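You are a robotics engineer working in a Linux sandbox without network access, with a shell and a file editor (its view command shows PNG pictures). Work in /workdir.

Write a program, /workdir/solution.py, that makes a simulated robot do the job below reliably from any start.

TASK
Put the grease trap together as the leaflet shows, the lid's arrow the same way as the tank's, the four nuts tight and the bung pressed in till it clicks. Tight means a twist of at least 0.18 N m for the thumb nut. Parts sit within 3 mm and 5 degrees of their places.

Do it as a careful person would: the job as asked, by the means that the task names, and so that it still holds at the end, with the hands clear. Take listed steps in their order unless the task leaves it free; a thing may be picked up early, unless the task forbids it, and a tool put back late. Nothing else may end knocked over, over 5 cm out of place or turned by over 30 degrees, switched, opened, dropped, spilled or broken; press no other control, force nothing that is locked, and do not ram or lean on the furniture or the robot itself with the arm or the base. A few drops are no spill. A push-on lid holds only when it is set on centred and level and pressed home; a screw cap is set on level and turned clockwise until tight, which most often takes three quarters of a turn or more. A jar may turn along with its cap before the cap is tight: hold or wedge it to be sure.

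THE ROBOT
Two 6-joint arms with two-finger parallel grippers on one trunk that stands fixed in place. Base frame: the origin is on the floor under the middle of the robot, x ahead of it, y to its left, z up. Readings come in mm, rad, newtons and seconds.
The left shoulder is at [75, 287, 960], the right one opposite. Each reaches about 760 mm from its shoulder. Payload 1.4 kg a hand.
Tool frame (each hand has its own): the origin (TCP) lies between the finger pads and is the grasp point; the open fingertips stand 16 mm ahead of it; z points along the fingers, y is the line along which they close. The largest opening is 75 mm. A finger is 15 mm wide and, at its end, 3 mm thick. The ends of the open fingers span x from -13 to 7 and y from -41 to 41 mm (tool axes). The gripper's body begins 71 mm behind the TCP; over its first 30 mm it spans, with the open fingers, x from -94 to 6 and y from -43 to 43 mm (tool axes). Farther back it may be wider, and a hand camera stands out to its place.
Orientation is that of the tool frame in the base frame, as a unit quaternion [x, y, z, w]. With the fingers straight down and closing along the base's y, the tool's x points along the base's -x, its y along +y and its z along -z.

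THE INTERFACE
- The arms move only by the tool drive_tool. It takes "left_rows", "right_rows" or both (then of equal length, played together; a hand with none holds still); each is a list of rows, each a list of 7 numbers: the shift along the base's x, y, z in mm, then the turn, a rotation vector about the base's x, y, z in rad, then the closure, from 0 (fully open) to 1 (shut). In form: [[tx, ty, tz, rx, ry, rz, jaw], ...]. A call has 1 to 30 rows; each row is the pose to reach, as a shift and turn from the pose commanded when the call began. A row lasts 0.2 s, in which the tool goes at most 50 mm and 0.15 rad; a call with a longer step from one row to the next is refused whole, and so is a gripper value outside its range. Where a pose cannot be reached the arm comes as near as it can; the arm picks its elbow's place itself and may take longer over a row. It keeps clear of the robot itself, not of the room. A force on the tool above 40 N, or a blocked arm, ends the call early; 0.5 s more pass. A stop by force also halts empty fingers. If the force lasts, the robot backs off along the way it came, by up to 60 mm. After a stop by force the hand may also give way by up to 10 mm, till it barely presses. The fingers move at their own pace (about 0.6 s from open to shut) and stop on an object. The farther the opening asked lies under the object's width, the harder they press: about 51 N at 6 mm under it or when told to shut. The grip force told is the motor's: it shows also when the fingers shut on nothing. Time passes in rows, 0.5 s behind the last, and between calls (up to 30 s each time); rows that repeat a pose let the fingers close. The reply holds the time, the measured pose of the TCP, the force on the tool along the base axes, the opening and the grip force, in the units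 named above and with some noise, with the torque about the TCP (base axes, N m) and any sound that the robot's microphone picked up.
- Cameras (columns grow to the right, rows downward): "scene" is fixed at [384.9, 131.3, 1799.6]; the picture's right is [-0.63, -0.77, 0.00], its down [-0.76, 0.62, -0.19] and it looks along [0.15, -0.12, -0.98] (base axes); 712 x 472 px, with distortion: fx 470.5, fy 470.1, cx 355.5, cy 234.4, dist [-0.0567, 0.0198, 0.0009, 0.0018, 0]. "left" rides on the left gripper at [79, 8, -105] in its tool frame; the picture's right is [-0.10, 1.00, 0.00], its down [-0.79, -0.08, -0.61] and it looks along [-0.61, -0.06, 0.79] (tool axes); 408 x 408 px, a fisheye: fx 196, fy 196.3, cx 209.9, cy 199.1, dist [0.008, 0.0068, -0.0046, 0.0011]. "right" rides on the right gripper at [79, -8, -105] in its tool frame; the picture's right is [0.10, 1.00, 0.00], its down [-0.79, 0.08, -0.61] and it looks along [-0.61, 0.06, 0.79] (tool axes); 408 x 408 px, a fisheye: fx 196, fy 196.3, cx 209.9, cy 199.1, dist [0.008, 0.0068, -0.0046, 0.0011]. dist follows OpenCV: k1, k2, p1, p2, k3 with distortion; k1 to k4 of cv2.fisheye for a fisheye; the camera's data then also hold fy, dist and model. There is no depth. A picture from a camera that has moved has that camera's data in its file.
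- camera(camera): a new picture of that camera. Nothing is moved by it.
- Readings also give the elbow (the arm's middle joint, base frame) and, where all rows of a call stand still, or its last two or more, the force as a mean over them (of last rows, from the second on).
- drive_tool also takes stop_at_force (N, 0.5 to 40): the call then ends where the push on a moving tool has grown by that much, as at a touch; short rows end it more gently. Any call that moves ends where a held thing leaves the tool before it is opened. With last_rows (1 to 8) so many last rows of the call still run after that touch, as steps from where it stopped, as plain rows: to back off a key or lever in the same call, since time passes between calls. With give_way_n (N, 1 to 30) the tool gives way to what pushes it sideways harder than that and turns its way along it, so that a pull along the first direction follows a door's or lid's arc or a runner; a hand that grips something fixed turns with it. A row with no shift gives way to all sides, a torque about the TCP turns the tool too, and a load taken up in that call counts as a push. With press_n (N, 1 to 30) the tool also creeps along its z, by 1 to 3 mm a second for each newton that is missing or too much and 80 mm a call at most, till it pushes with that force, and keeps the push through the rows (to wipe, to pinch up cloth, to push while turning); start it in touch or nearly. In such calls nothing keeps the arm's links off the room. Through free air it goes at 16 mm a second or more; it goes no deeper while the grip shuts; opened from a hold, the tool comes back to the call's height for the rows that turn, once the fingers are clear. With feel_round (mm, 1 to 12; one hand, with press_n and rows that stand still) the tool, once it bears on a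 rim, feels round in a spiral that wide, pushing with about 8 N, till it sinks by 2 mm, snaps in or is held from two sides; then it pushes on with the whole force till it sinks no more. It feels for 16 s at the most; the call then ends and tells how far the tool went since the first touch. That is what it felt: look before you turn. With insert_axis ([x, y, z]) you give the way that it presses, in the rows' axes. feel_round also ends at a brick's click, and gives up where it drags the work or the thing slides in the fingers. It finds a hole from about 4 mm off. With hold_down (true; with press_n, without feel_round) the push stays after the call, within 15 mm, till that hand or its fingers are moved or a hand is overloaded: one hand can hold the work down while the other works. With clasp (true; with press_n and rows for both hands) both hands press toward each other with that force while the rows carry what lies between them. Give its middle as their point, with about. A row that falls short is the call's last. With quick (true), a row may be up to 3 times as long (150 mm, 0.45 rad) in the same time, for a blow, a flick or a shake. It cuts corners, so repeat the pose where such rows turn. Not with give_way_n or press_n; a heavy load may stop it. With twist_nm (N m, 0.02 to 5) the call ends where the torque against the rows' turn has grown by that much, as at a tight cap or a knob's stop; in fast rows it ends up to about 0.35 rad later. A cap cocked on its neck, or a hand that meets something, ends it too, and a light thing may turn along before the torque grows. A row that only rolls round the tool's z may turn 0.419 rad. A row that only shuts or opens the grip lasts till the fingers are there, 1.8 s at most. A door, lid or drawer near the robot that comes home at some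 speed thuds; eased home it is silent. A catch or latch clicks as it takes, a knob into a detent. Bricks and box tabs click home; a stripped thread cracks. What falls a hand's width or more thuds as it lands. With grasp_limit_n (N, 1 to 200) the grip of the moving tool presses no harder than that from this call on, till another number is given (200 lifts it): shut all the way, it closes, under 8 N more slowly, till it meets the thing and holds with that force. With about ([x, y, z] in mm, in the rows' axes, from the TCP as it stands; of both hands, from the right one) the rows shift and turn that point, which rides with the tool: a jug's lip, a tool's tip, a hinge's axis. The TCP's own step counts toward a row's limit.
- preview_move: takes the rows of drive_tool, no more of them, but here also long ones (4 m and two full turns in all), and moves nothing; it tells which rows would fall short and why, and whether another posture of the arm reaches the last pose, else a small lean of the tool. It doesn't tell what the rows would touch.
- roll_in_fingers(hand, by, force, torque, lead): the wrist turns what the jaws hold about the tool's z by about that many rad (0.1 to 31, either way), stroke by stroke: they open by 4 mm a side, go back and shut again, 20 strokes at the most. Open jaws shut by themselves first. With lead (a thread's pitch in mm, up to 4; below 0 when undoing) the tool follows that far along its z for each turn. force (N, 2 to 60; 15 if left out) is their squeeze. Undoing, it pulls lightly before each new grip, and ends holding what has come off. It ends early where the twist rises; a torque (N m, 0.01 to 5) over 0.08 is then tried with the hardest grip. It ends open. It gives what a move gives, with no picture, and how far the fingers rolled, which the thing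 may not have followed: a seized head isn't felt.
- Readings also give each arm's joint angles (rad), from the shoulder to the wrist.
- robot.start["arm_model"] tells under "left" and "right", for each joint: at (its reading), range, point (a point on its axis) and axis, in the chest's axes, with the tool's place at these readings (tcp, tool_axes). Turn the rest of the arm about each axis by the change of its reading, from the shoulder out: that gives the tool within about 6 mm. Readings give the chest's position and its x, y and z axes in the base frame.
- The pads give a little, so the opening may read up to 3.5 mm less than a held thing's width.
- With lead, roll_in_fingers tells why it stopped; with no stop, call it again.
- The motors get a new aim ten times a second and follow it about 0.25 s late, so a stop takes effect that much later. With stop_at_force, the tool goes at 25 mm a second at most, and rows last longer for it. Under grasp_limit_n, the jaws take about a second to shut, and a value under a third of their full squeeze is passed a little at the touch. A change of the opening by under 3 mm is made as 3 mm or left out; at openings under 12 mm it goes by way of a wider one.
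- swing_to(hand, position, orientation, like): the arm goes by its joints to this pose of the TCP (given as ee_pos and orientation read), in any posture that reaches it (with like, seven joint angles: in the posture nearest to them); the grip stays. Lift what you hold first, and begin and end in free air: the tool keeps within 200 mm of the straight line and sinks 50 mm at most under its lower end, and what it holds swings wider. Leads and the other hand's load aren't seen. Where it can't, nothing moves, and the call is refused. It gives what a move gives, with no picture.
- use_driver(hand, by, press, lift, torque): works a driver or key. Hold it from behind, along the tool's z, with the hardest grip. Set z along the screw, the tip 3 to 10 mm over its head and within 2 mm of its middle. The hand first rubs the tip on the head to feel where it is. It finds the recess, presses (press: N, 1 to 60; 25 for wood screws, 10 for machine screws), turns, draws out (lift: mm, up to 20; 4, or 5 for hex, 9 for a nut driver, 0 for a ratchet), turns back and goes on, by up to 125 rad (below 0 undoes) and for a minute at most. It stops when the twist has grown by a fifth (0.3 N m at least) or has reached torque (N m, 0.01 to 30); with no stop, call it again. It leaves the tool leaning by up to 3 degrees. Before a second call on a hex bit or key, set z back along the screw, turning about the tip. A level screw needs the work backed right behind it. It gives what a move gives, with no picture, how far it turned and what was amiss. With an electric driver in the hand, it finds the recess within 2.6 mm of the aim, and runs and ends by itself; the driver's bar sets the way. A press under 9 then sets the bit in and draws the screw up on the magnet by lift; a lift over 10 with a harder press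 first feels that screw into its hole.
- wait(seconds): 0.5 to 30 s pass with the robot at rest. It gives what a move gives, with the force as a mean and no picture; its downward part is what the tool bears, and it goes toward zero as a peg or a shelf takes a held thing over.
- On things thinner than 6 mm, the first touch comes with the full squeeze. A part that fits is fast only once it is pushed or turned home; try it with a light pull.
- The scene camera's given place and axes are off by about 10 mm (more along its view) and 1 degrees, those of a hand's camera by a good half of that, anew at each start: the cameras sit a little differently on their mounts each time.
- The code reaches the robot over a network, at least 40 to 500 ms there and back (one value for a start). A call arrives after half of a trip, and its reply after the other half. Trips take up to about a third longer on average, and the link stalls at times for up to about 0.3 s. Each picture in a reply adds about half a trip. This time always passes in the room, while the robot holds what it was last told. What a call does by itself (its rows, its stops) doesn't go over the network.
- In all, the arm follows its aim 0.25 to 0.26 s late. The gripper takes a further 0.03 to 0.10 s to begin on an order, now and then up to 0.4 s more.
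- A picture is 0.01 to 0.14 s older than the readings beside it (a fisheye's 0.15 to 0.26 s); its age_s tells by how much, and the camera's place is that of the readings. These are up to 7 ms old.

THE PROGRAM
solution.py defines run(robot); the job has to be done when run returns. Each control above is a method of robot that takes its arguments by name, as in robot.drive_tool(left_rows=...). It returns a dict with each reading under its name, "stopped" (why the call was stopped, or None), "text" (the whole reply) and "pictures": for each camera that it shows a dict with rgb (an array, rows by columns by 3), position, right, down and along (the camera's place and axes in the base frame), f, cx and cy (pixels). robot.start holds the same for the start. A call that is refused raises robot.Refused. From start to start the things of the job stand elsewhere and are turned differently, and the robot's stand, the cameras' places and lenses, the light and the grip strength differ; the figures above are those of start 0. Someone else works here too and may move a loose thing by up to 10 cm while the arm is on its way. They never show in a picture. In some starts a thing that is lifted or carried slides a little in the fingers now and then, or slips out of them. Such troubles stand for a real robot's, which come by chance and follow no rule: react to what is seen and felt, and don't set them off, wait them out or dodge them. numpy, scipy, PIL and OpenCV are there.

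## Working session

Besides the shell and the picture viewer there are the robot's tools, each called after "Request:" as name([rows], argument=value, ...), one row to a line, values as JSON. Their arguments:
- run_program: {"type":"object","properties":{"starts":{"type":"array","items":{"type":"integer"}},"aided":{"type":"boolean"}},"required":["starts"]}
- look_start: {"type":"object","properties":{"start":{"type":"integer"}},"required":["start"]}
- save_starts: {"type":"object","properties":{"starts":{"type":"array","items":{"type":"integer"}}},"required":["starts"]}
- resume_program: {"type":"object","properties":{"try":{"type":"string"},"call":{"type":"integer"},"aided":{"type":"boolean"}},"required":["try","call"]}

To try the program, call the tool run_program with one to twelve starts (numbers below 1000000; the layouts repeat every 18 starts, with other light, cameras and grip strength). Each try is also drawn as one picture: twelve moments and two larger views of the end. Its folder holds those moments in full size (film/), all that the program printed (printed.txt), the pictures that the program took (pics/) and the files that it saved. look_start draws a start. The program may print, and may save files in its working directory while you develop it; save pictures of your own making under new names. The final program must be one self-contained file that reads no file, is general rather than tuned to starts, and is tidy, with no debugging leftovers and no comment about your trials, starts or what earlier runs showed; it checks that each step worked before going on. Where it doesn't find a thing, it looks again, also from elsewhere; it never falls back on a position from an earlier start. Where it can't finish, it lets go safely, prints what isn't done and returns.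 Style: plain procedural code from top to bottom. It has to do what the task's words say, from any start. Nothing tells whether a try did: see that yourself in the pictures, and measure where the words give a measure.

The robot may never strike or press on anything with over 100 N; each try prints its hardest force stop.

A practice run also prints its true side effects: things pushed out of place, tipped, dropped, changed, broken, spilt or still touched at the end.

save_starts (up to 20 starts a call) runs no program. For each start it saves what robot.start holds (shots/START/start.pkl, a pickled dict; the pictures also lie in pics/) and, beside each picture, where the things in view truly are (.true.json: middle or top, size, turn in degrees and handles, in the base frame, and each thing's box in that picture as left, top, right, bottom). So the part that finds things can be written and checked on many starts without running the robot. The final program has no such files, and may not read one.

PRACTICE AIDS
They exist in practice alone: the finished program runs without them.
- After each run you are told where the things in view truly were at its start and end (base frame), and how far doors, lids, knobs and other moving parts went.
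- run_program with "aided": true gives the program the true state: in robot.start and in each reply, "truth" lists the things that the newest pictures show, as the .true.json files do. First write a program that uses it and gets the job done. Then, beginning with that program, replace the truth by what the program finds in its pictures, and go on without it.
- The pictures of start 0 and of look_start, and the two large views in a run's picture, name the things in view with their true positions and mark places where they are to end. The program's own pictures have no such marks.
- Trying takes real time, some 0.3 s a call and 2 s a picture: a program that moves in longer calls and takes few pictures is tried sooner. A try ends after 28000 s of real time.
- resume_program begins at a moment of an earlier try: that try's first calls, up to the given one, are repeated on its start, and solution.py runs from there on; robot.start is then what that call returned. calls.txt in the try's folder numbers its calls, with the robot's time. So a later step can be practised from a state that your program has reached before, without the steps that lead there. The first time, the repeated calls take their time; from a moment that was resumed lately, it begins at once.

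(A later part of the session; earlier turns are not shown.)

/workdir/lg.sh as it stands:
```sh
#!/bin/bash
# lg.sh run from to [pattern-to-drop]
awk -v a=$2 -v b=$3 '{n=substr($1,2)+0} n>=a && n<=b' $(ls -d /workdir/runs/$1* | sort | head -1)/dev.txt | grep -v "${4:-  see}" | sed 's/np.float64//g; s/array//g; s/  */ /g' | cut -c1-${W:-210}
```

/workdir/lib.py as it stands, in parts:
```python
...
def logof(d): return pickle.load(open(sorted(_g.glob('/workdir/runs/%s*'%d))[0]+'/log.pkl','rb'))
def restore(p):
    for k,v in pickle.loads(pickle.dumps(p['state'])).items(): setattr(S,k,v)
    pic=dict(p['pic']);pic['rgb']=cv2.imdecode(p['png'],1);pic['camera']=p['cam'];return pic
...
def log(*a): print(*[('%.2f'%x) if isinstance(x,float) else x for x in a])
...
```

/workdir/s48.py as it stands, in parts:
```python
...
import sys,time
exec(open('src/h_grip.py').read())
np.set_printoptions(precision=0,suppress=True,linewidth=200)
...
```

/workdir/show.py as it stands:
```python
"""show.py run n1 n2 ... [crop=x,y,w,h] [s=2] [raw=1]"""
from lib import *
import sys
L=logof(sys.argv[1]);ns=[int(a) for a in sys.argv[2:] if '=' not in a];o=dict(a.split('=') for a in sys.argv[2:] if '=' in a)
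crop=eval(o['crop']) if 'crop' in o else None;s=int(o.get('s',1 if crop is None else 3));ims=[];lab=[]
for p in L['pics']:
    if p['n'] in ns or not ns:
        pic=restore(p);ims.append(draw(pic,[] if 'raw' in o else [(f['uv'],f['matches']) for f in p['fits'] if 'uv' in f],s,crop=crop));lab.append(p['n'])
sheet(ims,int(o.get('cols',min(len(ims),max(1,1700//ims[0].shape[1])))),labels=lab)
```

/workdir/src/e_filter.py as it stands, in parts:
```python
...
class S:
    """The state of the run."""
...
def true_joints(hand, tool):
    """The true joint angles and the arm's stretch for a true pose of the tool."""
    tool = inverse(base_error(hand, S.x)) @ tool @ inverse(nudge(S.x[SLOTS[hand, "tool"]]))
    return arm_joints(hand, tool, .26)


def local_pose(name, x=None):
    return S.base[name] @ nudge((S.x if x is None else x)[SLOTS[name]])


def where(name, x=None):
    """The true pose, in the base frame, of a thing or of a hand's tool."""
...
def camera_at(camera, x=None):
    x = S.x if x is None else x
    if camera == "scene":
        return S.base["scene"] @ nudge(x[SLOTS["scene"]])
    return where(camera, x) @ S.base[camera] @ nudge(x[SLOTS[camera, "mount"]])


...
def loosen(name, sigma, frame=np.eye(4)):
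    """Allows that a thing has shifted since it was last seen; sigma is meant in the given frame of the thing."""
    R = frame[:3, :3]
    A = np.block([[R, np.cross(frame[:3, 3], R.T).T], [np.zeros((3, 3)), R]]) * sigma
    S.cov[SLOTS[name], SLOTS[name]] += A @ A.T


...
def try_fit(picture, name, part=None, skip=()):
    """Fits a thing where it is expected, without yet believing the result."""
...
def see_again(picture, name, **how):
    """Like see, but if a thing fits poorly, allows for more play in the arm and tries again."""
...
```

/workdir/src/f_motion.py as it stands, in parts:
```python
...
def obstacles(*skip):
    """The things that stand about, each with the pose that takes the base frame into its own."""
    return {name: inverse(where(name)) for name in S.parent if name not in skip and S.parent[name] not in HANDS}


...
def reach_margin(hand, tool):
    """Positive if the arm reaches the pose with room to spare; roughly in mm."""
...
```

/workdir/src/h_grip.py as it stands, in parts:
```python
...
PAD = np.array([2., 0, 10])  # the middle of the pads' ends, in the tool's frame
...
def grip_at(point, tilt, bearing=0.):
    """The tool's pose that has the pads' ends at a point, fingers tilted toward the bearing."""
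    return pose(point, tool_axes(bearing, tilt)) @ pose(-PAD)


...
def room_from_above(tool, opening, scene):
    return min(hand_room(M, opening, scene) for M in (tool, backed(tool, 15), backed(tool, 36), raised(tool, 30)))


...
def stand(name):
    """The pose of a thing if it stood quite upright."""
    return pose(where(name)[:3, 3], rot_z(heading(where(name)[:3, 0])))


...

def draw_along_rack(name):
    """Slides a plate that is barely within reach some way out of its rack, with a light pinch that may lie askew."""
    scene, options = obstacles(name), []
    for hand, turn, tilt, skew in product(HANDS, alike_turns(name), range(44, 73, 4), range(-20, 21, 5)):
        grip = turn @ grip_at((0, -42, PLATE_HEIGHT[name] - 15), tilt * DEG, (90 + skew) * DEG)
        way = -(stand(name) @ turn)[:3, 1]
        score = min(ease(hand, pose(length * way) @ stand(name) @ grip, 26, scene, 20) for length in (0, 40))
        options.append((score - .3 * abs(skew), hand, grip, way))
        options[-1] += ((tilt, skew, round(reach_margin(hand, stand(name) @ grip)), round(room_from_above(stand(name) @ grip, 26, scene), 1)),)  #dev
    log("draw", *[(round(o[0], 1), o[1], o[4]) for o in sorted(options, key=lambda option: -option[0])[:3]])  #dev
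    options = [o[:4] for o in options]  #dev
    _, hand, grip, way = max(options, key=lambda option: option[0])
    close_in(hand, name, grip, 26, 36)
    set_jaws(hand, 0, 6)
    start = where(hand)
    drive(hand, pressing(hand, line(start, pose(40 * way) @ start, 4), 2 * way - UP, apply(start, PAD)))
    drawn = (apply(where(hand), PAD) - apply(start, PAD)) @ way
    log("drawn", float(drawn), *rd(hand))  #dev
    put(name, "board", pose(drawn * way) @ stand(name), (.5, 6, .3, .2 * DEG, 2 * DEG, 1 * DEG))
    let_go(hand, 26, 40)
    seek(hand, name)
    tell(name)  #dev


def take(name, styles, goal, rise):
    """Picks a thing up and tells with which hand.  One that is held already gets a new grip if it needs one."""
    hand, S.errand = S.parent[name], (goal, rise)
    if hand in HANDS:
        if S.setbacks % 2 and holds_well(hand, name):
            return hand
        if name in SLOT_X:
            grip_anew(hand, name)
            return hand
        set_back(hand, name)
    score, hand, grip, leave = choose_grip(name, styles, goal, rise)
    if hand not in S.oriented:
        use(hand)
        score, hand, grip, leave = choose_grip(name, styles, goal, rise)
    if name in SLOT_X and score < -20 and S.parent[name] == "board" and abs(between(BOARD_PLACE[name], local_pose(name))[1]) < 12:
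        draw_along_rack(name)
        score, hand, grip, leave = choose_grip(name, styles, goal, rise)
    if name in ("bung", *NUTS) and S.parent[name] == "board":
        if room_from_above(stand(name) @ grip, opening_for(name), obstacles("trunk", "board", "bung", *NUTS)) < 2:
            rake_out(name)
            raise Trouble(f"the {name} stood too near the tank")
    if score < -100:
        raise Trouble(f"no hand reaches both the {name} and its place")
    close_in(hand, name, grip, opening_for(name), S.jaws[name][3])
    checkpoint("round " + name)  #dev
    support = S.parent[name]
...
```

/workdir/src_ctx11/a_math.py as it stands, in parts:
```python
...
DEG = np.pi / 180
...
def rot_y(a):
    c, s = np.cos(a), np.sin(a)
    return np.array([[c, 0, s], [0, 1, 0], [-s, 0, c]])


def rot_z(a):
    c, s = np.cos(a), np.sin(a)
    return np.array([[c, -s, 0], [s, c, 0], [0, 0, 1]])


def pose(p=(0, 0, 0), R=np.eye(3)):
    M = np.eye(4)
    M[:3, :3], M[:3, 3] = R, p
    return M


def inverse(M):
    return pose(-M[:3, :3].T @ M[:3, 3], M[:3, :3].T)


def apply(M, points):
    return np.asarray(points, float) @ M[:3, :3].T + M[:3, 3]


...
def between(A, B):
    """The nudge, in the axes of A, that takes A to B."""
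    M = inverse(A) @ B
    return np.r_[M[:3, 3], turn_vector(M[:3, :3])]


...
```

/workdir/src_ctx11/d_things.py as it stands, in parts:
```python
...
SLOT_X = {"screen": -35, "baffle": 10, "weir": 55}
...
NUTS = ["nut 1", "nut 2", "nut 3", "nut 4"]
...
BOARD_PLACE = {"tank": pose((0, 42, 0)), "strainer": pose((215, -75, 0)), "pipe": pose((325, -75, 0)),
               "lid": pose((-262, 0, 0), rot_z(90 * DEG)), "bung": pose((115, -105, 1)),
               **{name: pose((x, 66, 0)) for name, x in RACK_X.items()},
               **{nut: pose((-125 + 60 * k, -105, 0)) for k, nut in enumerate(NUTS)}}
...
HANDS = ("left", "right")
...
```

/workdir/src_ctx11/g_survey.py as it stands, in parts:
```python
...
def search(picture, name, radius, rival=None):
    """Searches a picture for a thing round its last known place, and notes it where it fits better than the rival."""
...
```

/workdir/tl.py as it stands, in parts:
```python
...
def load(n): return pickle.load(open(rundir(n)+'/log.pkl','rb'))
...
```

```bash
cd /workdir && f(){ W=200 ./lg.sh $1 $2 $3 "^ \|see left board\|see left tank\|see scene\|  load\|trace" | grep -v "^$" | sed 's/ T \[.*open/ open/; s/ lag .*//; s/\.00//g'; }; f 056_start122 4 50 | grep -v "see left"; echo; f 056_start140 4 144 | grep -v "see left" | head -70
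```

```text
[4] plan screen -69.86 left lean -2.5 [ -3.3 -50. 74.9] 76 take reach/room -6 2.60 short 26 leave reach/room [62, 82] -0.50
[4] draw ((-2.0), 'left', (64, -15, 12, (4.0))) ((-2.3), 'left', (68, -15, 21, (3.1))) ((-2.7), 'left', (68, -10, 6, (4.7)))
[6] crept 1.88
[10] truth screen [289.3 26.5 0. ] yaw 0 tilt 0 | belief [289.2 22.3 -0.2] yaw -0.2 tilt 0.4
[12] closing in [-1.7 -0.5 -1.8 -0.1 0. 0.2] F [-6.3 2.3 0.3] open 26 grip 0
[16] closing in [-1.1 0.6 0. 0. 0.4 -0.3] F [ 3.7 -2.5 0. ] open 26 grip 0
[16] closed in [-1.1 0.6 0. 0. 0.4 -0.3]
[18] drawn 34.33 F [2.2 2.3 0.3] open 7.50 grip 6.90
[22] truth screen [288. -3.3 0. ] yaw 0 tilt 2 | belief [288.3 -5.8 -0.4] yaw -0.5 tilt 0.9
[22] plan screen -57.60 left lean -2.5 [ -3.3 -30. 74.9] 76 take reach/room -5 2.90 short 22 leave reach/room [71, 91] -1.30
[28] truth screen [288. -3.3 0. ] yaw 0 tilt 2 | belief [289.6 -4.2 -0.3] yaw -0.4 tilt 2.4
[30] crept 1.75
[32] closing in [ 3.5 1.8 1.4 -0.2 0.2 -0.3] F [ 3.6 -2.1 -0.2] open 25.50 grip 0
[37] crept 4.39
[39] closing in [-0.3 0.3 0.1 0. -0.4 -0.7] F [-1.8 2.2 1.5] open 25.50 grip 0.10
[39] closed in [-0.3 0.3 0.1 0. -0.4 -0.7]
[39] == round screen t=71 real=46
[40] shut F [-0.8 0.9 0. ] open 2.50 grip 53.50
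[41] lifted 0 4.37 [20.5 2.5 4.9 0.3 0.8 -0.3] F [10.9 -5.7 -6.9] open 2.50 grip 53.90
[42] lifted 1.50 36.69 [-10.1 -0.5 -0. -0.3 -1.1 -1. ] F [ 4.3 -2. -2. ] open 2.50 grip 54.30
[44] truth screen [286. -7.4 39. ] yaw 0 tilt 5 | belief [287.5 -8.9 39.1] yaw -0.4 tilt 5.1
[44] == took screen t=79 real=52
[47] truth screen [-40.8 -5.7 147. ] yaw 1 tilt 10 | belief [-38.5 -5.8 150.4] yaw -0.9 tilt 10.7
[49] truth screen [-35.4 -2.9 125. ] yaw 2 tilt 9 | belief [-32.8 -4.1 127.3] yaw 0.1 tilt 9.6

[4] plan screen -64.84 left lean -2.5 [ -3.3 -50. 74.9] 76 take reach/room -5 2.50 short 26 leave reach/room [61, 83] -0.50
[4] draw ((-2.3), 'left', (68, -10, 7, (4.4))) ((-3.4), 'left', (64, -15, 13, (3.6))) ((-3.9), 'left', (68, -15, 22, (2.7)))
[6] crept 1.79
[11] truth screen [289.3 26.5 0. ] yaw 0 tilt 0 | belief [291.2 23.4 -0.5] yaw -0.2 tilt 1.2
[13] closing in [-7.4 -3.4 -1.5 0.3 -0.5 -1.3] F [-5.3 1. 1.7] open 25.80 grip 0.10
[18] closing in [-0.7 -1.1 -0.3 0.2 -0. -0.4] F [ 4.6 -1.8 -1.4] open 25.80 grip 0
[18] closed in [-0.7 -1.1 -0.3 0.2 -0. -0.4]
[20] drawn 33.71 F [7. 0.2 0.6] open 5.30 grip 8.80
[24] truth screen [287.8 0.3 0. ] yaw 0 tilt 3 | belief [288.9 -2.4 -0.5] yaw -0.3 tilt 1.9
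[24] plan screen -56.15 left lean -2.5 [ -3.3 -30. 74.9] 76 take reach/room -5 3.20 short 22 leave reach/room [68, 91] -1.30
[28] truth screen [287.8 0.3 0. ] yaw 0 tilt 3 | belief [290.2 -1.4 -0.5] yaw -0.2 tilt 2.3
[30] closing in [ 0.4 1.7 -2.7 -0.3 -0.1 -0.1] F [ 1.1 -1.5 0.3] open 26.30 grip 0.10
[35] crept 1.99
[37] closing in [ 5.8 2.1 1.6 -0.5 -0.1 1.3] F [ 4.2 -1.2 3. ] open 26.30 grip 0.10
[42] closing in [ 5.3 4.9 1.4 -1. -0.1 0.7] F [-1.1 2. 6. ] open 26.20 grip 0.10
[46] closed in [-15.9 -4.2 -1.3 0.4 0.1 -0.9]
[46] TROUBLE screen the fingers do not get round the screen
[46] == trouble screen t=70 real=49
[48] plan screen -87.96 left lean -2.5 [ -3.3 -30. 74.9] 76 take reach/room -9 2.90 short 22 leave reach/room [71, 91] -1.30
[56] truth screen [287.8 0.3 0. ] yaw 0 tilt 3 | belief [290.1 -1.1 -0.4] yaw -0.1 tilt 2.5
[58] closing in [ 4.1 3.6 -2.2 -0.2 -0.1 0.9] F [-1. 0.2 1.1] open 26.30 grip 0
[63] closing in [-3.2 -0.3 -0.9 0.1 -0.6 -0.2] F [-0.3 0.3 -1.2] open 26.30 grip 0.10
[68] closing in [ 0.2 0.8 -0.6 0.4 -0.2 0. ] F [-2.4 0.2 -2. ] open 26.30 grip 0
[68] closed in [ 0.2 0.8 -0.6 0.4 -0.2 0. ]
[68] == round screen t=94 real=65
[69] shut F [ 1.5 -0.5 -1. ] open 2.40 grip 54.70
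[70] lifted 0 5.34 [19.5 0.9 4.4 0.3 0.9 -0.5] F [ 5.4 -1.7 -4.8] open 2.40 grip 53.50
[71] lifted 1.50 55.90 [-28. -6.8 -4.7 0.2 -1.3 -3.6] F [ 4.2 -1.4 -0.7] open 3.60 grip 0.20
[73] crept 4.33
[75] truth screen [297.3 -33.9 34. ] yaw -1 tilt 34 | belief [297. -3. 64.7] yaw 0.1 tilt 11.0
[75] == took screen t=103 real=72
[78] truth screen [-38.5 -35.3 115. ] yaw 2 tilt 26 | belief [-39.2 -4.8 150.3] yaw 0.1 tilt 9.8
[80] truth screen [-32.1 -30.5 103. ] yaw 2 tilt 25 | belief [-32.5 -1.3 139.2] yaw 0.2 tilt 11.4
[85] truth screen [-31.9 -29.1 102. ] yaw 2 tilt 25 | belief [-31.1 -0.1 138.8] yaw 0.6 tilt 11.5
[90] truth screen [-31.9 -29.1 102. ] yaw 2 tilt 25 | belief [-31.3 -0.2 138.9] yaw 0.7 tilt 11.6
[95] truth screen [-32.7 -29.7 103. ] yaw 2 tilt 24 | belief [-31.7 -1.2 139.3] yaw 0.6 tilt 12.0
[105] truth screen [-26.4 -14.9 92. ] yaw 1 tilt 30 | belief [-24.5 17.9 125.9] yaw 2.7 tilt 10.0
[105] in slot [ 20.4 -36.9 102.7 13.1 82.3 114.5] F [1.1 1.5 8.2] open 2.20 grip 54
[105] TROUBLE screen the screen does not enter its slot
[105] == trouble screen t=145 real=110
[109] truth screen [107.9 -35.2 113. ] yaw -2 tilt 37 | belief [115.8 0. 142.6] yaw 0.1 tilt 0.5
[111] truth screen [107.3 -34.4 104. ] yaw -2 tilt 37 | belief [114.5 0. 133.4] yaw 0.1 tilt 0.3
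[116] truth screen [106.1 -32.8 103. ] yaw -1 tilt 36 | belief [112.8 1.3 132.8] yaw 0.8 tilt 0.9
[121] truth screen [105.5 -32. 102. ] yaw 0 tilt 36 | belief [112.3 1.5 132.4] yaw 0.8 tilt 0.8
[126] truth screen [105.5 -32. 102. ] yaw 0 tilt 36 | belief [112.2 2.1 131.9] yaw 1.0 tilt 0.6
[132] truth screen [105.3 -28.4 100. ] yaw 0 tilt 35 | belief [111.8 5.3 130.3] yaw 1.8 tilt 2.0
[134] truth screen [105.3 -28.4 100. ] yaw 0 tilt 35 | belief [112.1 6.1 114. ] yaw 0.0 tilt 0.0
[135] closing in [-12.7 3.8 5.2 -1.8 -1.7 -3.2] F [0.2 0.1 0.6] open 12 grip 0.10
[140] closing in [-1.6 -2.2 -0. -0.1 -0.3 -0.2] F [ 0.7 -0.5 1.3] open 12 grip 0
[143] closing in [ 1.2 -0.1 -0.6 -0.3 -0.1 0.2] F [-0.4 0.3 -0.2] open 12 grip 0.10
[143] closed in [ 1.2 -0.1 -0.6 -0.3 -0.1 0.2]
[144] shut F [-1.2 0.8 0.1] open 0 grip 40.80
[144] TROUBLE screen the screen is not in the fingers
[144] == trouble screen t=182 real=142
[144] EXC Traceback (most recent call last):
[144] end real=142
```

```bash
cd /workdir && W=200 ./lg.sh 056_start140 74 86 "^ \|see left board\|see left tank\|see scene\|trace" | grep "load\|see left screen"; python3 show.py 056_start140 75 78 80 109 cols=4 crop=130,0,150,220 s=3; cp v/a.png v/b.png;  python3 show.py 056_start140 75 78 80 109 cols=4 crop=130,0,150,220 s=3 raw=1; python3 -c "
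import cv2,numpy as np
cv2.imwrite('v/a.png',np.vstack([cv2.imread('v/b.png'),cv2.imread('v/a.png')]))"
```

```text
[75] see left screen True 143 0.64 [ 3.8 -1.5 -1. -0.6 -2.4 -0.2]
[75] load screen (152 0.69 23.5 [ 0.5 -0.9 -0.4 -0.4 -0.3 0.1]) (152 0.69 23.1 [ 0.6 -0.9 -0.4 -0.4 -0.4 0. ])
[75] load screen (152 0.69 23.5 [ 0.5 -0.9 -0.4 -0.4 -0.3 0.1]) (158 0.67 25.1 [-0.4 -6.9 -7.7 -5. 0. 0.4])
[78] load screen (119 0.46 -2.9 [ 0.3 -0.6 -0.8 -0.3 0.2 -0.3]) (136 0.43 -8.1 [ 1.1 -0.8 8.3 -0.4 0.2 0. ])
[78] load screen (119 0.46 -2.9 [ 0.3 -0.6 -0.8 -0.3 0.2 -0.3]) (133 0.44 -6.4 [ 1.2 -1.4 8. -0.8 0.2 0.1])
[80] load screen (145 0.39 -7.8 [-0.5 0.1 0. -0. 0.1 0.2]) (149 0.41 -7.5 [0.1 0.4 1.8 0.3 0.2 0.2])
[80] load screen (145 0.39 -7.8 [-0.5 0.1 0. -0. 0.1 0.2]) (150 0.44 -8.2 [0.1 2. 2.8 1.8 0.4 0.4])
[85] load screen (149 0.41 -7.0 [-0.5 0.3 0.2 0. 0.1 0.1]) (139 0.51 -0.1 [ -1.3 0.2 -11.9 -0.1 0.2 0.1])
[85] load screen (149 0.41 -7.0 [-0.5 0.3 0.2 0. 0.1 0.1]) (152 0.53 0.7 [ -1.4 3. -15. 1.4 0.5 0.1])
```

View /workdir/v/a.png

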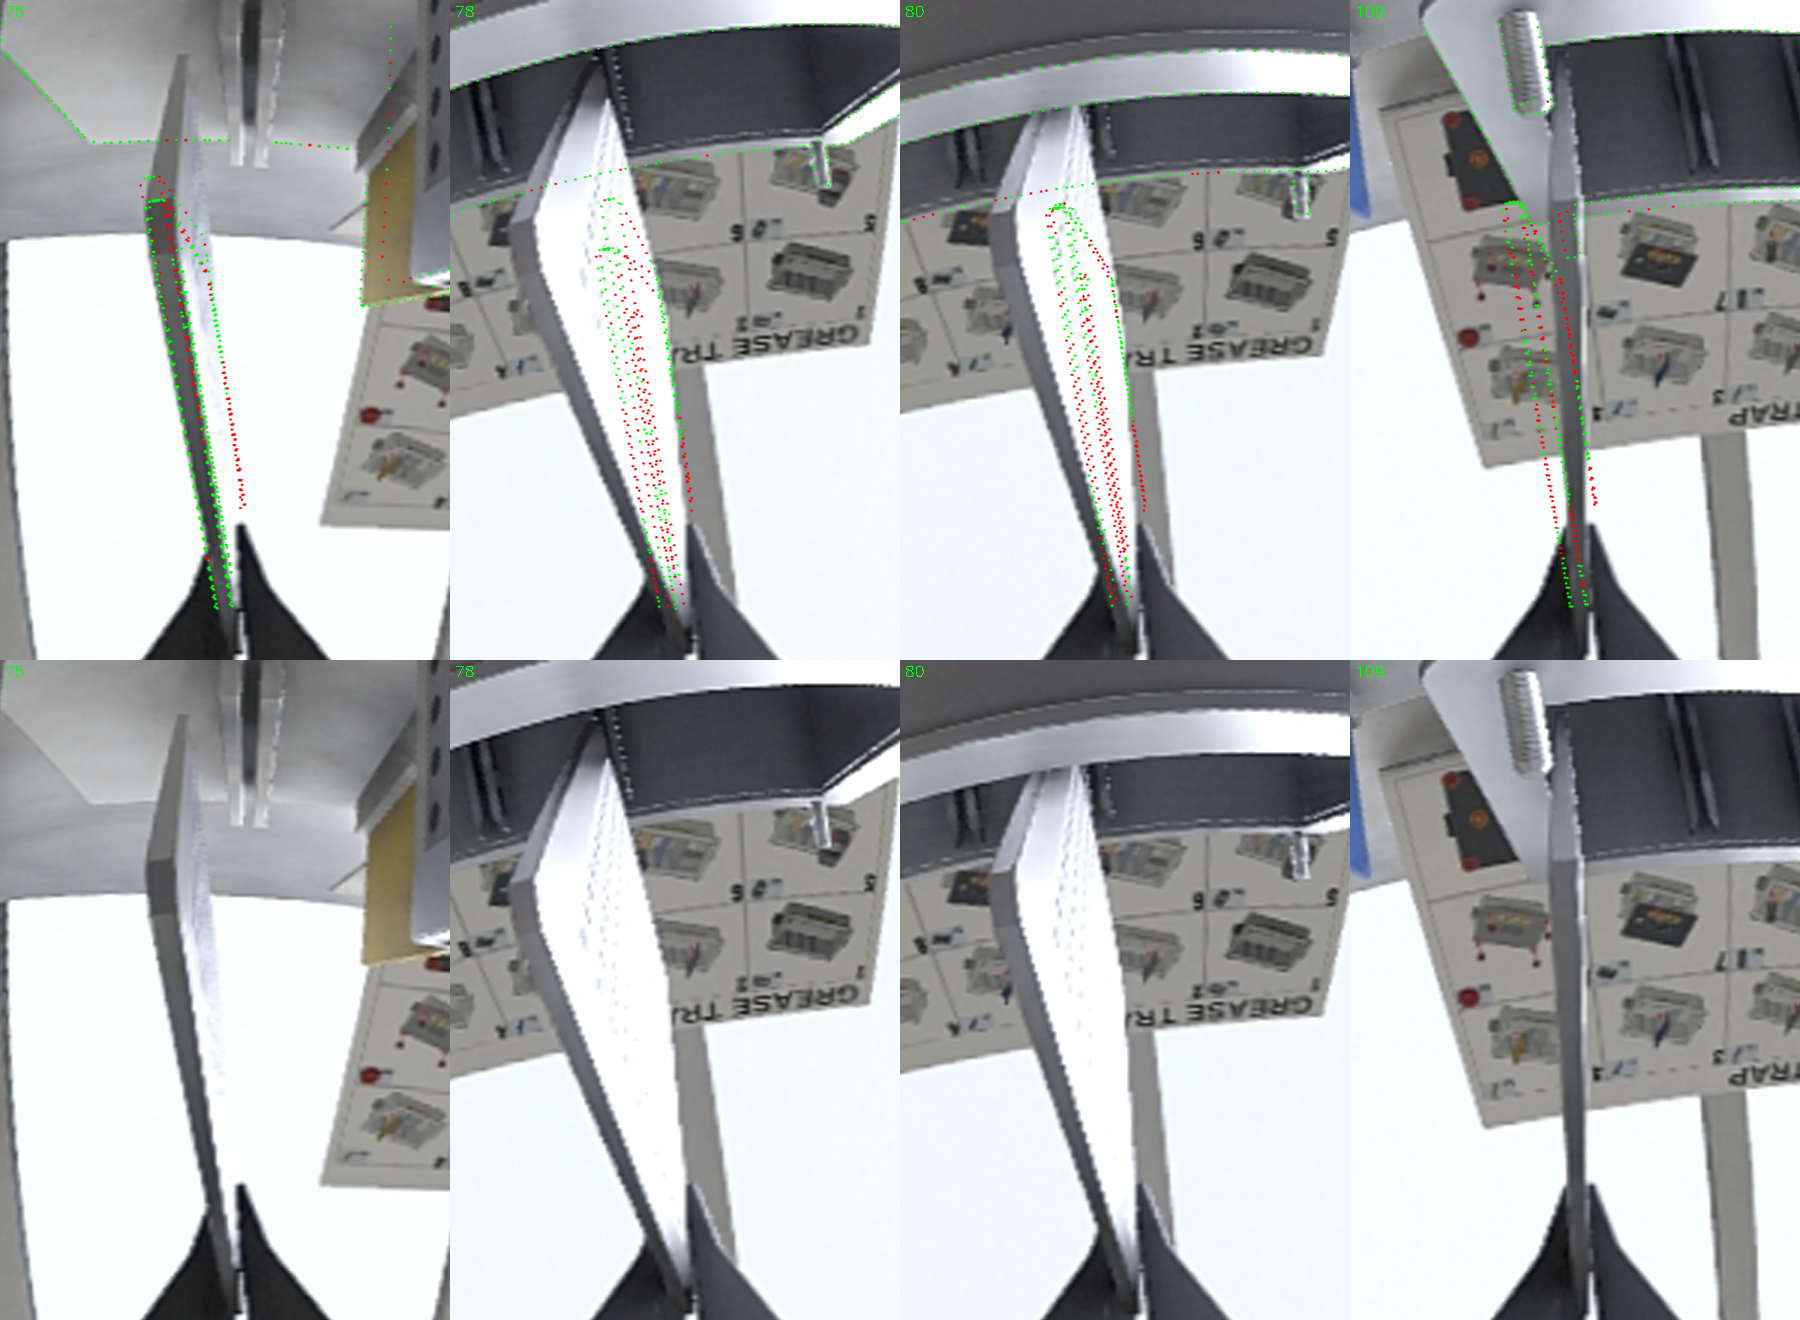

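```bash
cd /workdir && python3 - <<'E'
import glob,re,pickle,os
import numpy as np
tot=0
for d in sorted(glob.glob('runs/0[345]*')):
    if not os.path.exists(d+'/dev.txt'): continue
    t=open(d+'/dev.txt').read()
    if '== done finding the kit' not in t: continue
    full='== done bung' in t
    ev=[]
    last=None
    for l in t.split('\n'):
        m=re.search(r'  load (\w+)',l)
        if m: last=m.group(1)
        if 'SLID' in l: ev.append(last+re.sub(r'\s+',' ',l.split('SLID')[1]))
        if 'has left the fingers' in l and 'TROUBLE' in l: ev.append('OUT '+l.split('TROUBLE')[1].split()[0])
    if full: tot+=1
    if ev or full: print(d[5:],'full' if full else '',*ev[:4])
print(tot)
E
```

```text
030_start1  screen screen screen
033_start1  screen
033_start14  baffle baffle baffle
034_start1  OUT strainer
034_start6  screen screen strainer strainer
035_start1  weir weir weir strainer
035_start6  screen screen nut
036_start0  pipe
036_start14  screen screen weir
037_start0  pipe nut
037_start14  weir lid lid lid
038_start14  weir lid
038_start6  nut nut nut nut
039_start112  weir strainer nut nut
039_start113  screen screen strainer pipe
039_start116  weir
039_start119 full screen screen screen strainer
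039_start122 full lid nut nut nut
039_start125  screen weir weir strainer
042_start108 full screen [ 0.2 0.2 -7. -0.2 0.2 -0.1] baffle [-0.2 0.3 -6.8 0.2 0.1 -0.2] strainer [-12.1 -0.2 -2.5 -0. 10.1 -0.2] pipe [-0.6 0.2 -2.5 -0. 0.4 0. ]
042_start109 full
042_start110 full
042_start111 full
042_start114 full
042_start117 full
049_start130 full
049_start131 full
049_start133 full screen [ 0.3 0.2 -5.2 0.1 -0.1 0.1] weir [-0.3 -0.8 -5.5 -0.5 0.1 0.2] strainer [ 1.1 -0. -2.7 -0. -1.1 0. ] pipe [ 0.7 0.4 -2.5 0.2 -0.4 -0. ]
049_start134 full screen [ 0.1 0.6 -4.2 0.4 0.1 -0.1]
049_start136 full strainer [-0. -0.3 1.9 -0.2 -0.6 -0.4] pipe [ 0.3 0.2 -2.7 0.1 -0.1 0.1]
049_start137 full lid [-0.4 -0.2 -4.4 -0. 1.3 -0.2]
049_start138 full
049_start139 full
049_start140 full screen [-0. 6. 10.5 4.2 -0.2 0.1]
049_start141 full screen [ 0.2 0.4 -4.6 0.4 -0.1 0.2] baffle [-0. -0.2 -3.5 -0.1 0.2 0.1]
049_start142 full
049_start143 full strainer [ 1.1 -0.1 -5.7 -0.1 -0.4 -0.3]
054_start122  screen [ 0.3 -0.9 -5.2 -0.8 -0. -0. ]
054_start140  screen [ -0.8 -16.8 -15.5 -12.8 0.3 0.6]
20
```

```bash
cd /workdir && python3 - <<'E'
from lib import *
import glob
L=logof('056_start140')
for c in L['calls']:
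    if 69<=c['n']<=73: o=c['out']; print(c['n'],c['name'],o.get('time_s'),o.get('left_opening'),o.get('left_finger_force'),o.get('heard'),o.get('stopped'),len(c['k'].get('left_rows',[])),o.get('left_ee_pos'))
for d in sorted(glob.glob('runs/04[29]*')):
    L=pickle.load(open(d+'/log.pkl','rb'))
    for c in L['calls']:
        o=c['out']
        for h in HANDS:
            r=c['k'].get(h+'_rows')
            if r and r[-1][6]>.99 and r[0][6]>.99 and o[h+'_finger_force']<8 : print(d,c['n'],c['note'],o[h+'_opening'],o[h+'_finger_force'],o.get('heard'),c['k'].get('grasp_limit_n'))
        if o.get('stopped'): print(d,c['n'],o['stopped'])
E
```

```text
69 drive_tool 96.8 2.4 54.7 None None 2 [684.3, 191.2, 828.0]
70 drive_tool 98.7 2.4 53.5 None None 6 [683.4, 190.8, 834.1]
71 drive_tool 100.4 3.6 0.2 None None 5 [690.0, 188.7, 881.7]
72 drive_tool 101.8 2.2 53.9 None None 4 [685.2, 186.1, 890.5]
runs/042_start108 462 nut placed 0 26.9 7.9 None 10
runs/042_start108 669 nut placed 1 27.6 6.6 None 10
runs/042_start108 691 nut placed 1 27.0 7.6 None 10
runs/042_start108 702 nut placed 1 26.7 7.6 None 10
runs/042_start108 826 nut placed 2 26.8 7.8 None 10
runs/042_start108 839 nut placed 2 26.8 7.2 None 10
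runs/042_start108 963 nut placed 3 26.8 7.6 None 10
runs/042_start109 321 nut placed 0 26.8 7.7 None 10
runs/042_start109 335 nut placed 0 26.8 7.6 None 10
runs/042_start109 434 nut placed 1 26.8 7.5 None 10
runs/042_start109 708 nut placed 3 27.4 7.3 None 10
runs/042_start110 292 nut placed 0 26.6 7.6 None 10
runs/042_start110 306 nut placed 0 26.6 6.9 None 10
runs/042_start110 601 nut placed 3 27.0 6.2 None 10
runs/042_start110 607 nut placed 3 27.0 7.7 None 10
runs/042_start110 626 nut placed 3 26.6 7.2 None 10
runs/042_start111 548 nut placed 2 27.0 7.8 None 10
runs/042_start114 310 nut placed 0 26.9 7.4 None 10
runs/042_start114 332 nut placed 0 26.9 7.9 None 10
runs/042_start114 356 nut placed 0 26.9 7.0 None 10
runs/042_start114 370 nut placed 0 26.8 7.6 None 10
runs/042_start114 397 nut placed 0 26.9 7.8 None 10
runs/042_start114 531 nut placed 1 26.9 7.8 None 10
runs/042_start114 557 nut placed 1 26.8 7.7 None 10
runs/042_start114 594 nut placed 1 26.9 7.6 None 10
runs/042_start114 623 nut placed 1 26.9 7.9 None 10
runs/042_start114 709 nut placed 2 26.8 7.8 None 10
runs/042_start114 721 nut placed 2 26.8 7.9 None 10
runs/042_start114 733 nut placed 2 26.8 6.8 None 10
runs/042_start117 606 nut placed 1 26.7 7.3 None 10
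runs/049_start130 292 nut placed 0 26.7 7.3 None 10
runs/049_start131 559 nut placed 1 27.5 6.4 None 10
runs/049_start131 604 nut placed 1 27.0 6.1 None 10
runs/049_start131 745 nut placed 2 27.0 7.5 None 10
runs/049_start133 299 nut placed 0 26.8 7.4 None 10
runs/049_start133 326 nut placed 0 26.8 7.2 None 10
runs/049_start133 415 nut placed 1 26.8 5.7 None 10
runs/049_start133 429 nut placed 1 26.8 7.8 None 10
runs/049_start133 452 nut placed 1 27.1 7.7 None 10
runs/049_start133 555 nut placed 2 26.9 7.0 None 10
runs/049_start133 694 nut placed 3 26.8 7.6 None 10
runs/049_start134 286 nut placed 0 27.4 7.2 None 10
runs/049_start134 315 nut placed 0 27.1 7.9 None 10
runs/049_start134 327 nut placed 0 27.1 7.5 None 10
runs/049_start134 615 nut placed 2 26.7 7.8 None 10
runs/049_start134 722 nut placed 3 27.1 6.2 None 10
runs/049_start136 551 nut placed 2 26.9 7.7 None 10
runs/049_start137 338 stopped in row 24 (left hand): the held thing left the tool; the commanded pose is now the measured one
runs/049_start138 333 nut placed 0 26.7 7.8 None 10
runs/049_start138 479 nut placed 1 26.7 7.9 None 10
runs/049_start138 592 nut placed 2 27.4 7.5 None 10
runs/049_start138 601 nut placed 2 26.7 6.9 None 10
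runs/049_start138 613 nut placed 2 26.7 7.1 None 10
runs/049_start138 640 nut placed 2 26.7 7.8 None 10
runs/049_start138 726 nut placed 3 27.4 6.9 None 10
runs/049_start138 733 nut placed 3 27.1 7.2 None 10
runs/049_start139 689 nut placed 3 27.4 7.3 None 10
runs/049_start139 692 nut placed 3 26.6 7.5 None 10
runs/049_start140 392 nut placed 0 26.9 7.0 None 10
runs/049_start140 407 nut placed 0 26.8 7.8 None 10
runs/049_start140 481 nut placed 1 27.2 7.3 None 10
runs/049_start140 501 nut placed 1 26.9 7.7 None 10
runs/049_start140 507 nut placed 1 26.9 7.6 None 10
runs/049_start140 513 nut placed 1 26.8 7.3 None 10
runs/049_start140 527 nut placed 1 26.9 7.3 None 10
runs/049_start140 611 nut placed 2 27.0 6.7 None 10
runs/049_start140 749 nut placed 3 27.4 7.4 None 10
runs/049_start141 726 nut placed 3 26.9 7.8 None 10
runs/049_start142 291 nut placed 0 27.0 7.8 None 10
runs/049_start143 557 nut placed 2 26.9 7.1 None 10
```

```bash
cd /workdir && cat > s63.py <<'E'
from lib import *
name='screen'
L=logof('056_start122')
for n in (4,22):
    p=[p for p in L['pics'] if p['n']>=n][0]; restore(p)
    scene=obstacles(name);start=stand(name)
    print(n,between(BOARD_PLACE[name],local_pose(name))[:3].round(1))
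    for tilt in (60,68,72,76,80):
        for y in (-30,-50):
            g=pose(R=rot_y(-2.5*DEG))@grip_at((0,y,75),tilt*DEG,90*DEG)
            q,st=true_joints('left',start@g)
            rooms={k:round(room_from_above(start@g,26,{k:v}),1) for k,v in scene.items()}
            print(tilt,y,round(reach_margin('left',start@g)),round(st),q.round(2),{k:float(v) for k,v in rooms.items() if v<7})
E
python3 s63.py
```

```text
4 [-0.   0.2 -0. ]
60 -30 -30 535 [0.3  1.33 0.5  0.77 2.52 0.98] {'strainer': 3.5}
60 -50 -27 532 [0.33 1.32 0.5  0.81 2.53 1.02] {}
68 -30 -16 521 [0.33 1.37 0.5  0.61 2.64 0.88] {'strainer': 2.0}
68 -50 -13 518 [0.36 1.37 0.5  0.66 2.66 0.94] {}
72 -30 -9 514 [0.34 1.4  0.5  0.49 2.7  0.81] {'strainer': -0.9}
72 -50 -6 511 [0.37 1.38 0.52 0.55 2.73 0.87] {'strainer': 6.5, 'pipe': 6.7}
76 -30 -1 506 [0.35 1.36 0.64 0.28 2.76 0.72] {'board': 2.5, 'strainer': -4.4, 'pipe': 6.0}
76 -50 1 504 [0.38 1.34 0.68 0.32 2.78 0.78] {'board': 2.5, 'strainer': 4.3, 'pipe': 4.7}
80 -30 6 499 [0.36 1.34 0.76 0.04 2.81 0.58] {'trunk': 5.6, 'board': -7.5, 'tank': 5.6, 'strainer': -6.0, 'pipe': 3.5, 'lid': 5.6, 'bung': 5.6, 'baffle': 5.6, 'weir': 5.6, 'nut 1': 5.6, 'nut 2': 5.6, 'nut 3': 5.6, 'nut 4': 5.6}
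80 -50 9 496 [0.39 1.31 0.8  0.08 2.84 0.64] {'trunk': 5.6, 'board': -6.3, 'tank': 5.6, 'strainer': 1.1, 'pipe': 2.4, 'lid': 5.6, 'bung': 5.6, 'baffle': 5.6, 'weir': 5.6, 'nut 1': 5.6, 'nut 2': 5.6, 'nut 3': 5.6, 'nut 4': 5.6}
22 [ -2.1 -36.1  -0. ]
60 -30 -31 536 [0.36 1.33 0.5  0.85 2.53 1.08] {}
60 -50 -29 534 [0.39 1.33 0.5  0.9  2.55 1.13] {'strainer': 4.3}
68 -30 -19 524 [0.39 1.37 0.5  0.71 2.67 1.01] {}
68 -50 -19 524 [0.42 1.37 0.5  0.78 2.68 1.07] {'strainer': 0.8}
72 -30 -13 518 [0.4  1.4  0.5  0.62 2.73 0.95] {'strainer': 4.1, 'pipe': 6.7}
72 -50 -13 518 [0.43 1.39 0.5  0.69 2.75 1.02] {'strainer': 0.0, 'pipe': 4.7}
76 -30 -6 511 [0.41 1.42 0.52 0.49 2.79 0.87] {'strainer': 1.9, 'pipe': 4.6}
76 -50 -6 511 [0.45 1.41 0.52 0.57 2.81 0.95] {'strainer': -2.0, 'pipe': 2.1}
80 -30 2 503 [0.42 1.37 0.69 0.23 2.85 0.75] {'trunk': 4.0, 'board': 3.4, 'tank': 4.0, 'strainer': -0.8, 'pipe': 2.0, 'lid': 4.0, 'bung': 4.0, 'baffle': 4.0, 'weir': 4.0, 'nut 1': 4.0, 'nut 2': 4.0, 'nut 3': 4.0, 'nut 4': 4.0}
80 -50 1 504 [0.46 1.36 0.68 0.33 2.88 0.83] {'trunk': 4.0, 'board': 4.0, 'tank': 4.0, 'strainer': -3.6, 'pipe': -0.5, 'lid': 4.0, 'bung': 4.0, 'baffle': 4.0, 'weir': 4.0, 'nut 1': 4.0, 'nut 2': 4.0, 'nut 3': 4.0, 'nut 4': 4.0}
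```

```bash
cd /workdir && python3 - <<'E'
import re
s=open('src/h_grip.py').read()
a=s.index('def draw_along_rack'); b=s.index('def take(')
open('exp/draw_along_rack.txt','w').write(s[a:b])
s=s[:a]+s[b:]
a=s.index('    if name in SLOT_X and score < -20'); b=s.index('    if name in ("bung", *NUTS) and S.parent[name] == "board":')
s=s[:a]+s[b:]
open('src/h_grip.py','w').write(s)
E
cat > s64.py <<'E'
from lib import *
import sys,time
def wide(pic,name):
    hand=pic['camera'];base,x,cov=S.base[name],S.x.copy(),S.cov.copy();res=[]
    pads=inverse(local_pose(name))@pose(PAD)
    for sw,sl in product((-36,-24,-12,0,12,24,36),(0,12)):
        S.base[name]=base@pose((0,0,-sl))@pads@pose(R=rot_y(sw*DEG))@inverse(pads)
        pads2=inverse(local_pose(name))@pose(PAD)
        loosen(name,(4,.3,4,2*DEG,4*DEG,2*DEG),pads2)
        fit,seen,H=try_fit(pic,name)
        if fit:
            M=inverse(where('tank'))@camera_at(hand)@fit['pose']
            res.append((round(fit['score'],1),round(fit['match'],2),fit['count'],sw,sl,(apply(M,(0,0,45))-(0,0,45)).round(1),round(np.arccos(M[2,2])/DEG)))
        S.base[name],S.x,S.cov=base,x.copy(),cov.copy()
    return sorted(res,key=lambda r:-r[0])
for run,ns in [('056_start140',(75,78,80,109)),('054_start140',(25,28,32)),('049_start140',(40,42)),('049_start142',(25,27))]:
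    L=logof(run)
    for p in L['pics']:
        if p['n'] in ns:
            pic=restore(p);t=[t for t in p['truth'] if 'screen' in t['name']];k=[t for t in p['truth'] if 'tank' in t['name']]
            if t and k: W=pose(k[0]['centre'][:2]+[752],rot_z(k[0]['yaw']*DEG));print(run,p['n'],'truth',(apply(inverse(W),t[0]['centre'])-(0,0,45)).round(1),t[0]['tilt'])
            else: print(run,p['n'])
            see_again(pic,'tank')
            f=try_fit(pic,'screen')[0];print('   still',round(f['score'],1),round(f['match'],2))
            for r in wide(pic,'screen')[:2]: print('   ',*r)
E
time python3 s64.py
```

```text
056_start140 75 truth [297.3 -33.9  34. ] 34
   still 7.7 0.65
    35.4 0.77 161 36 12 [300.8 -30.3  34.2] 37
    29.1 0.75 139 24 12 [299.2 -25.1  44.7] 28
056_start140 78 truth [-38.5 -35.3 115. ] 26
   still -8.5 0.45
    36.1 0.73 252 24 12 [-38.5 -32.  119.5] 26
    34.3 0.67 238 36 12 [-38.  -24.8 126.3] 26
056_start140 80 truth [-32.1 -30.5 103. ] 25
   still -3.1 0.47
    40.2 0.71 204 36 12 [-32.3 -25.3 109. ] 24
    34.9 0.69 202 24 12 [-32.2 -24.8 109.2] 22
056_start140 109 truth [107.9 -35.2 113. ] 37
   still 2.1 0.49
    26.4 0.86 130 12 12 [109.2 -22.3 120.8] 22
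    25.3 0.85 116 24 12 [109.7 -20.4 124.4] 24
054_start140 25 truth [293.6  10.9  28. ] 18
   still 2.8 0.81
    8.1 0.83 35 -12 12 [298.5  28.2  42.3] 14
    6.1 0.83 34 -24 0 [298.4  30.1  63.9] 26
054_start140 28 truth [-40.8 -15.7 129. ] 11
   still 16.0 0.76
    35.5 0.86 120 12 12 [-39.7  -9.2 128.5] 7
    34.7 0.87 115 12 0 [-39.6  -9.6 131.6] 7
054_start140 32 truth [113.4  -5.9 140. ] 7
   still 34.1 0.82
    38.5 0.78 165 0 12 [114.7   5.6 133.8] 2
    37.1 0.8 169 -12 12 [115.    9.5 138.3] 4
049_start140 40 truth [-39.6   7.7 154. ] 10
   still 21.1 0.78
    26.9 0.8 122 -12 12 [-38.9   6.6 148.9] 22
    26.3 0.85 98 0 0 [-39.1   2.3 155.7] 10
049_start140 42 truth [-36.8   7.3 130. ] 10
   still 20.2 0.78
    26.1 0.84 104 0 0 [-36.4   3.4 130.6] 12
    24.5 0.82 105 -12 0 [-36.4   3.8 132.5] 15
049_start142 25 truth [-42.7 -10.  144. ] 9
   still 29.7 0.83
    34.2 0.8 153 0 12 [-41.7  -7.8 132.4] 10
    32.5 0.81 142 12 12 [-41.7  -5.8 127.9] 4
049_start142 27 truth [-35.8  -5.4 124. ] 9
   still 28.3 0.82
    30.1 0.81 135 -12 12 [-34.7   3.6 125.7] 19
    30.0 0.83 123 0 0 [-34.9  -0.8 126. ] 10
real	0m14.389s
user	0m26.752s
sys	0m0.435s
```

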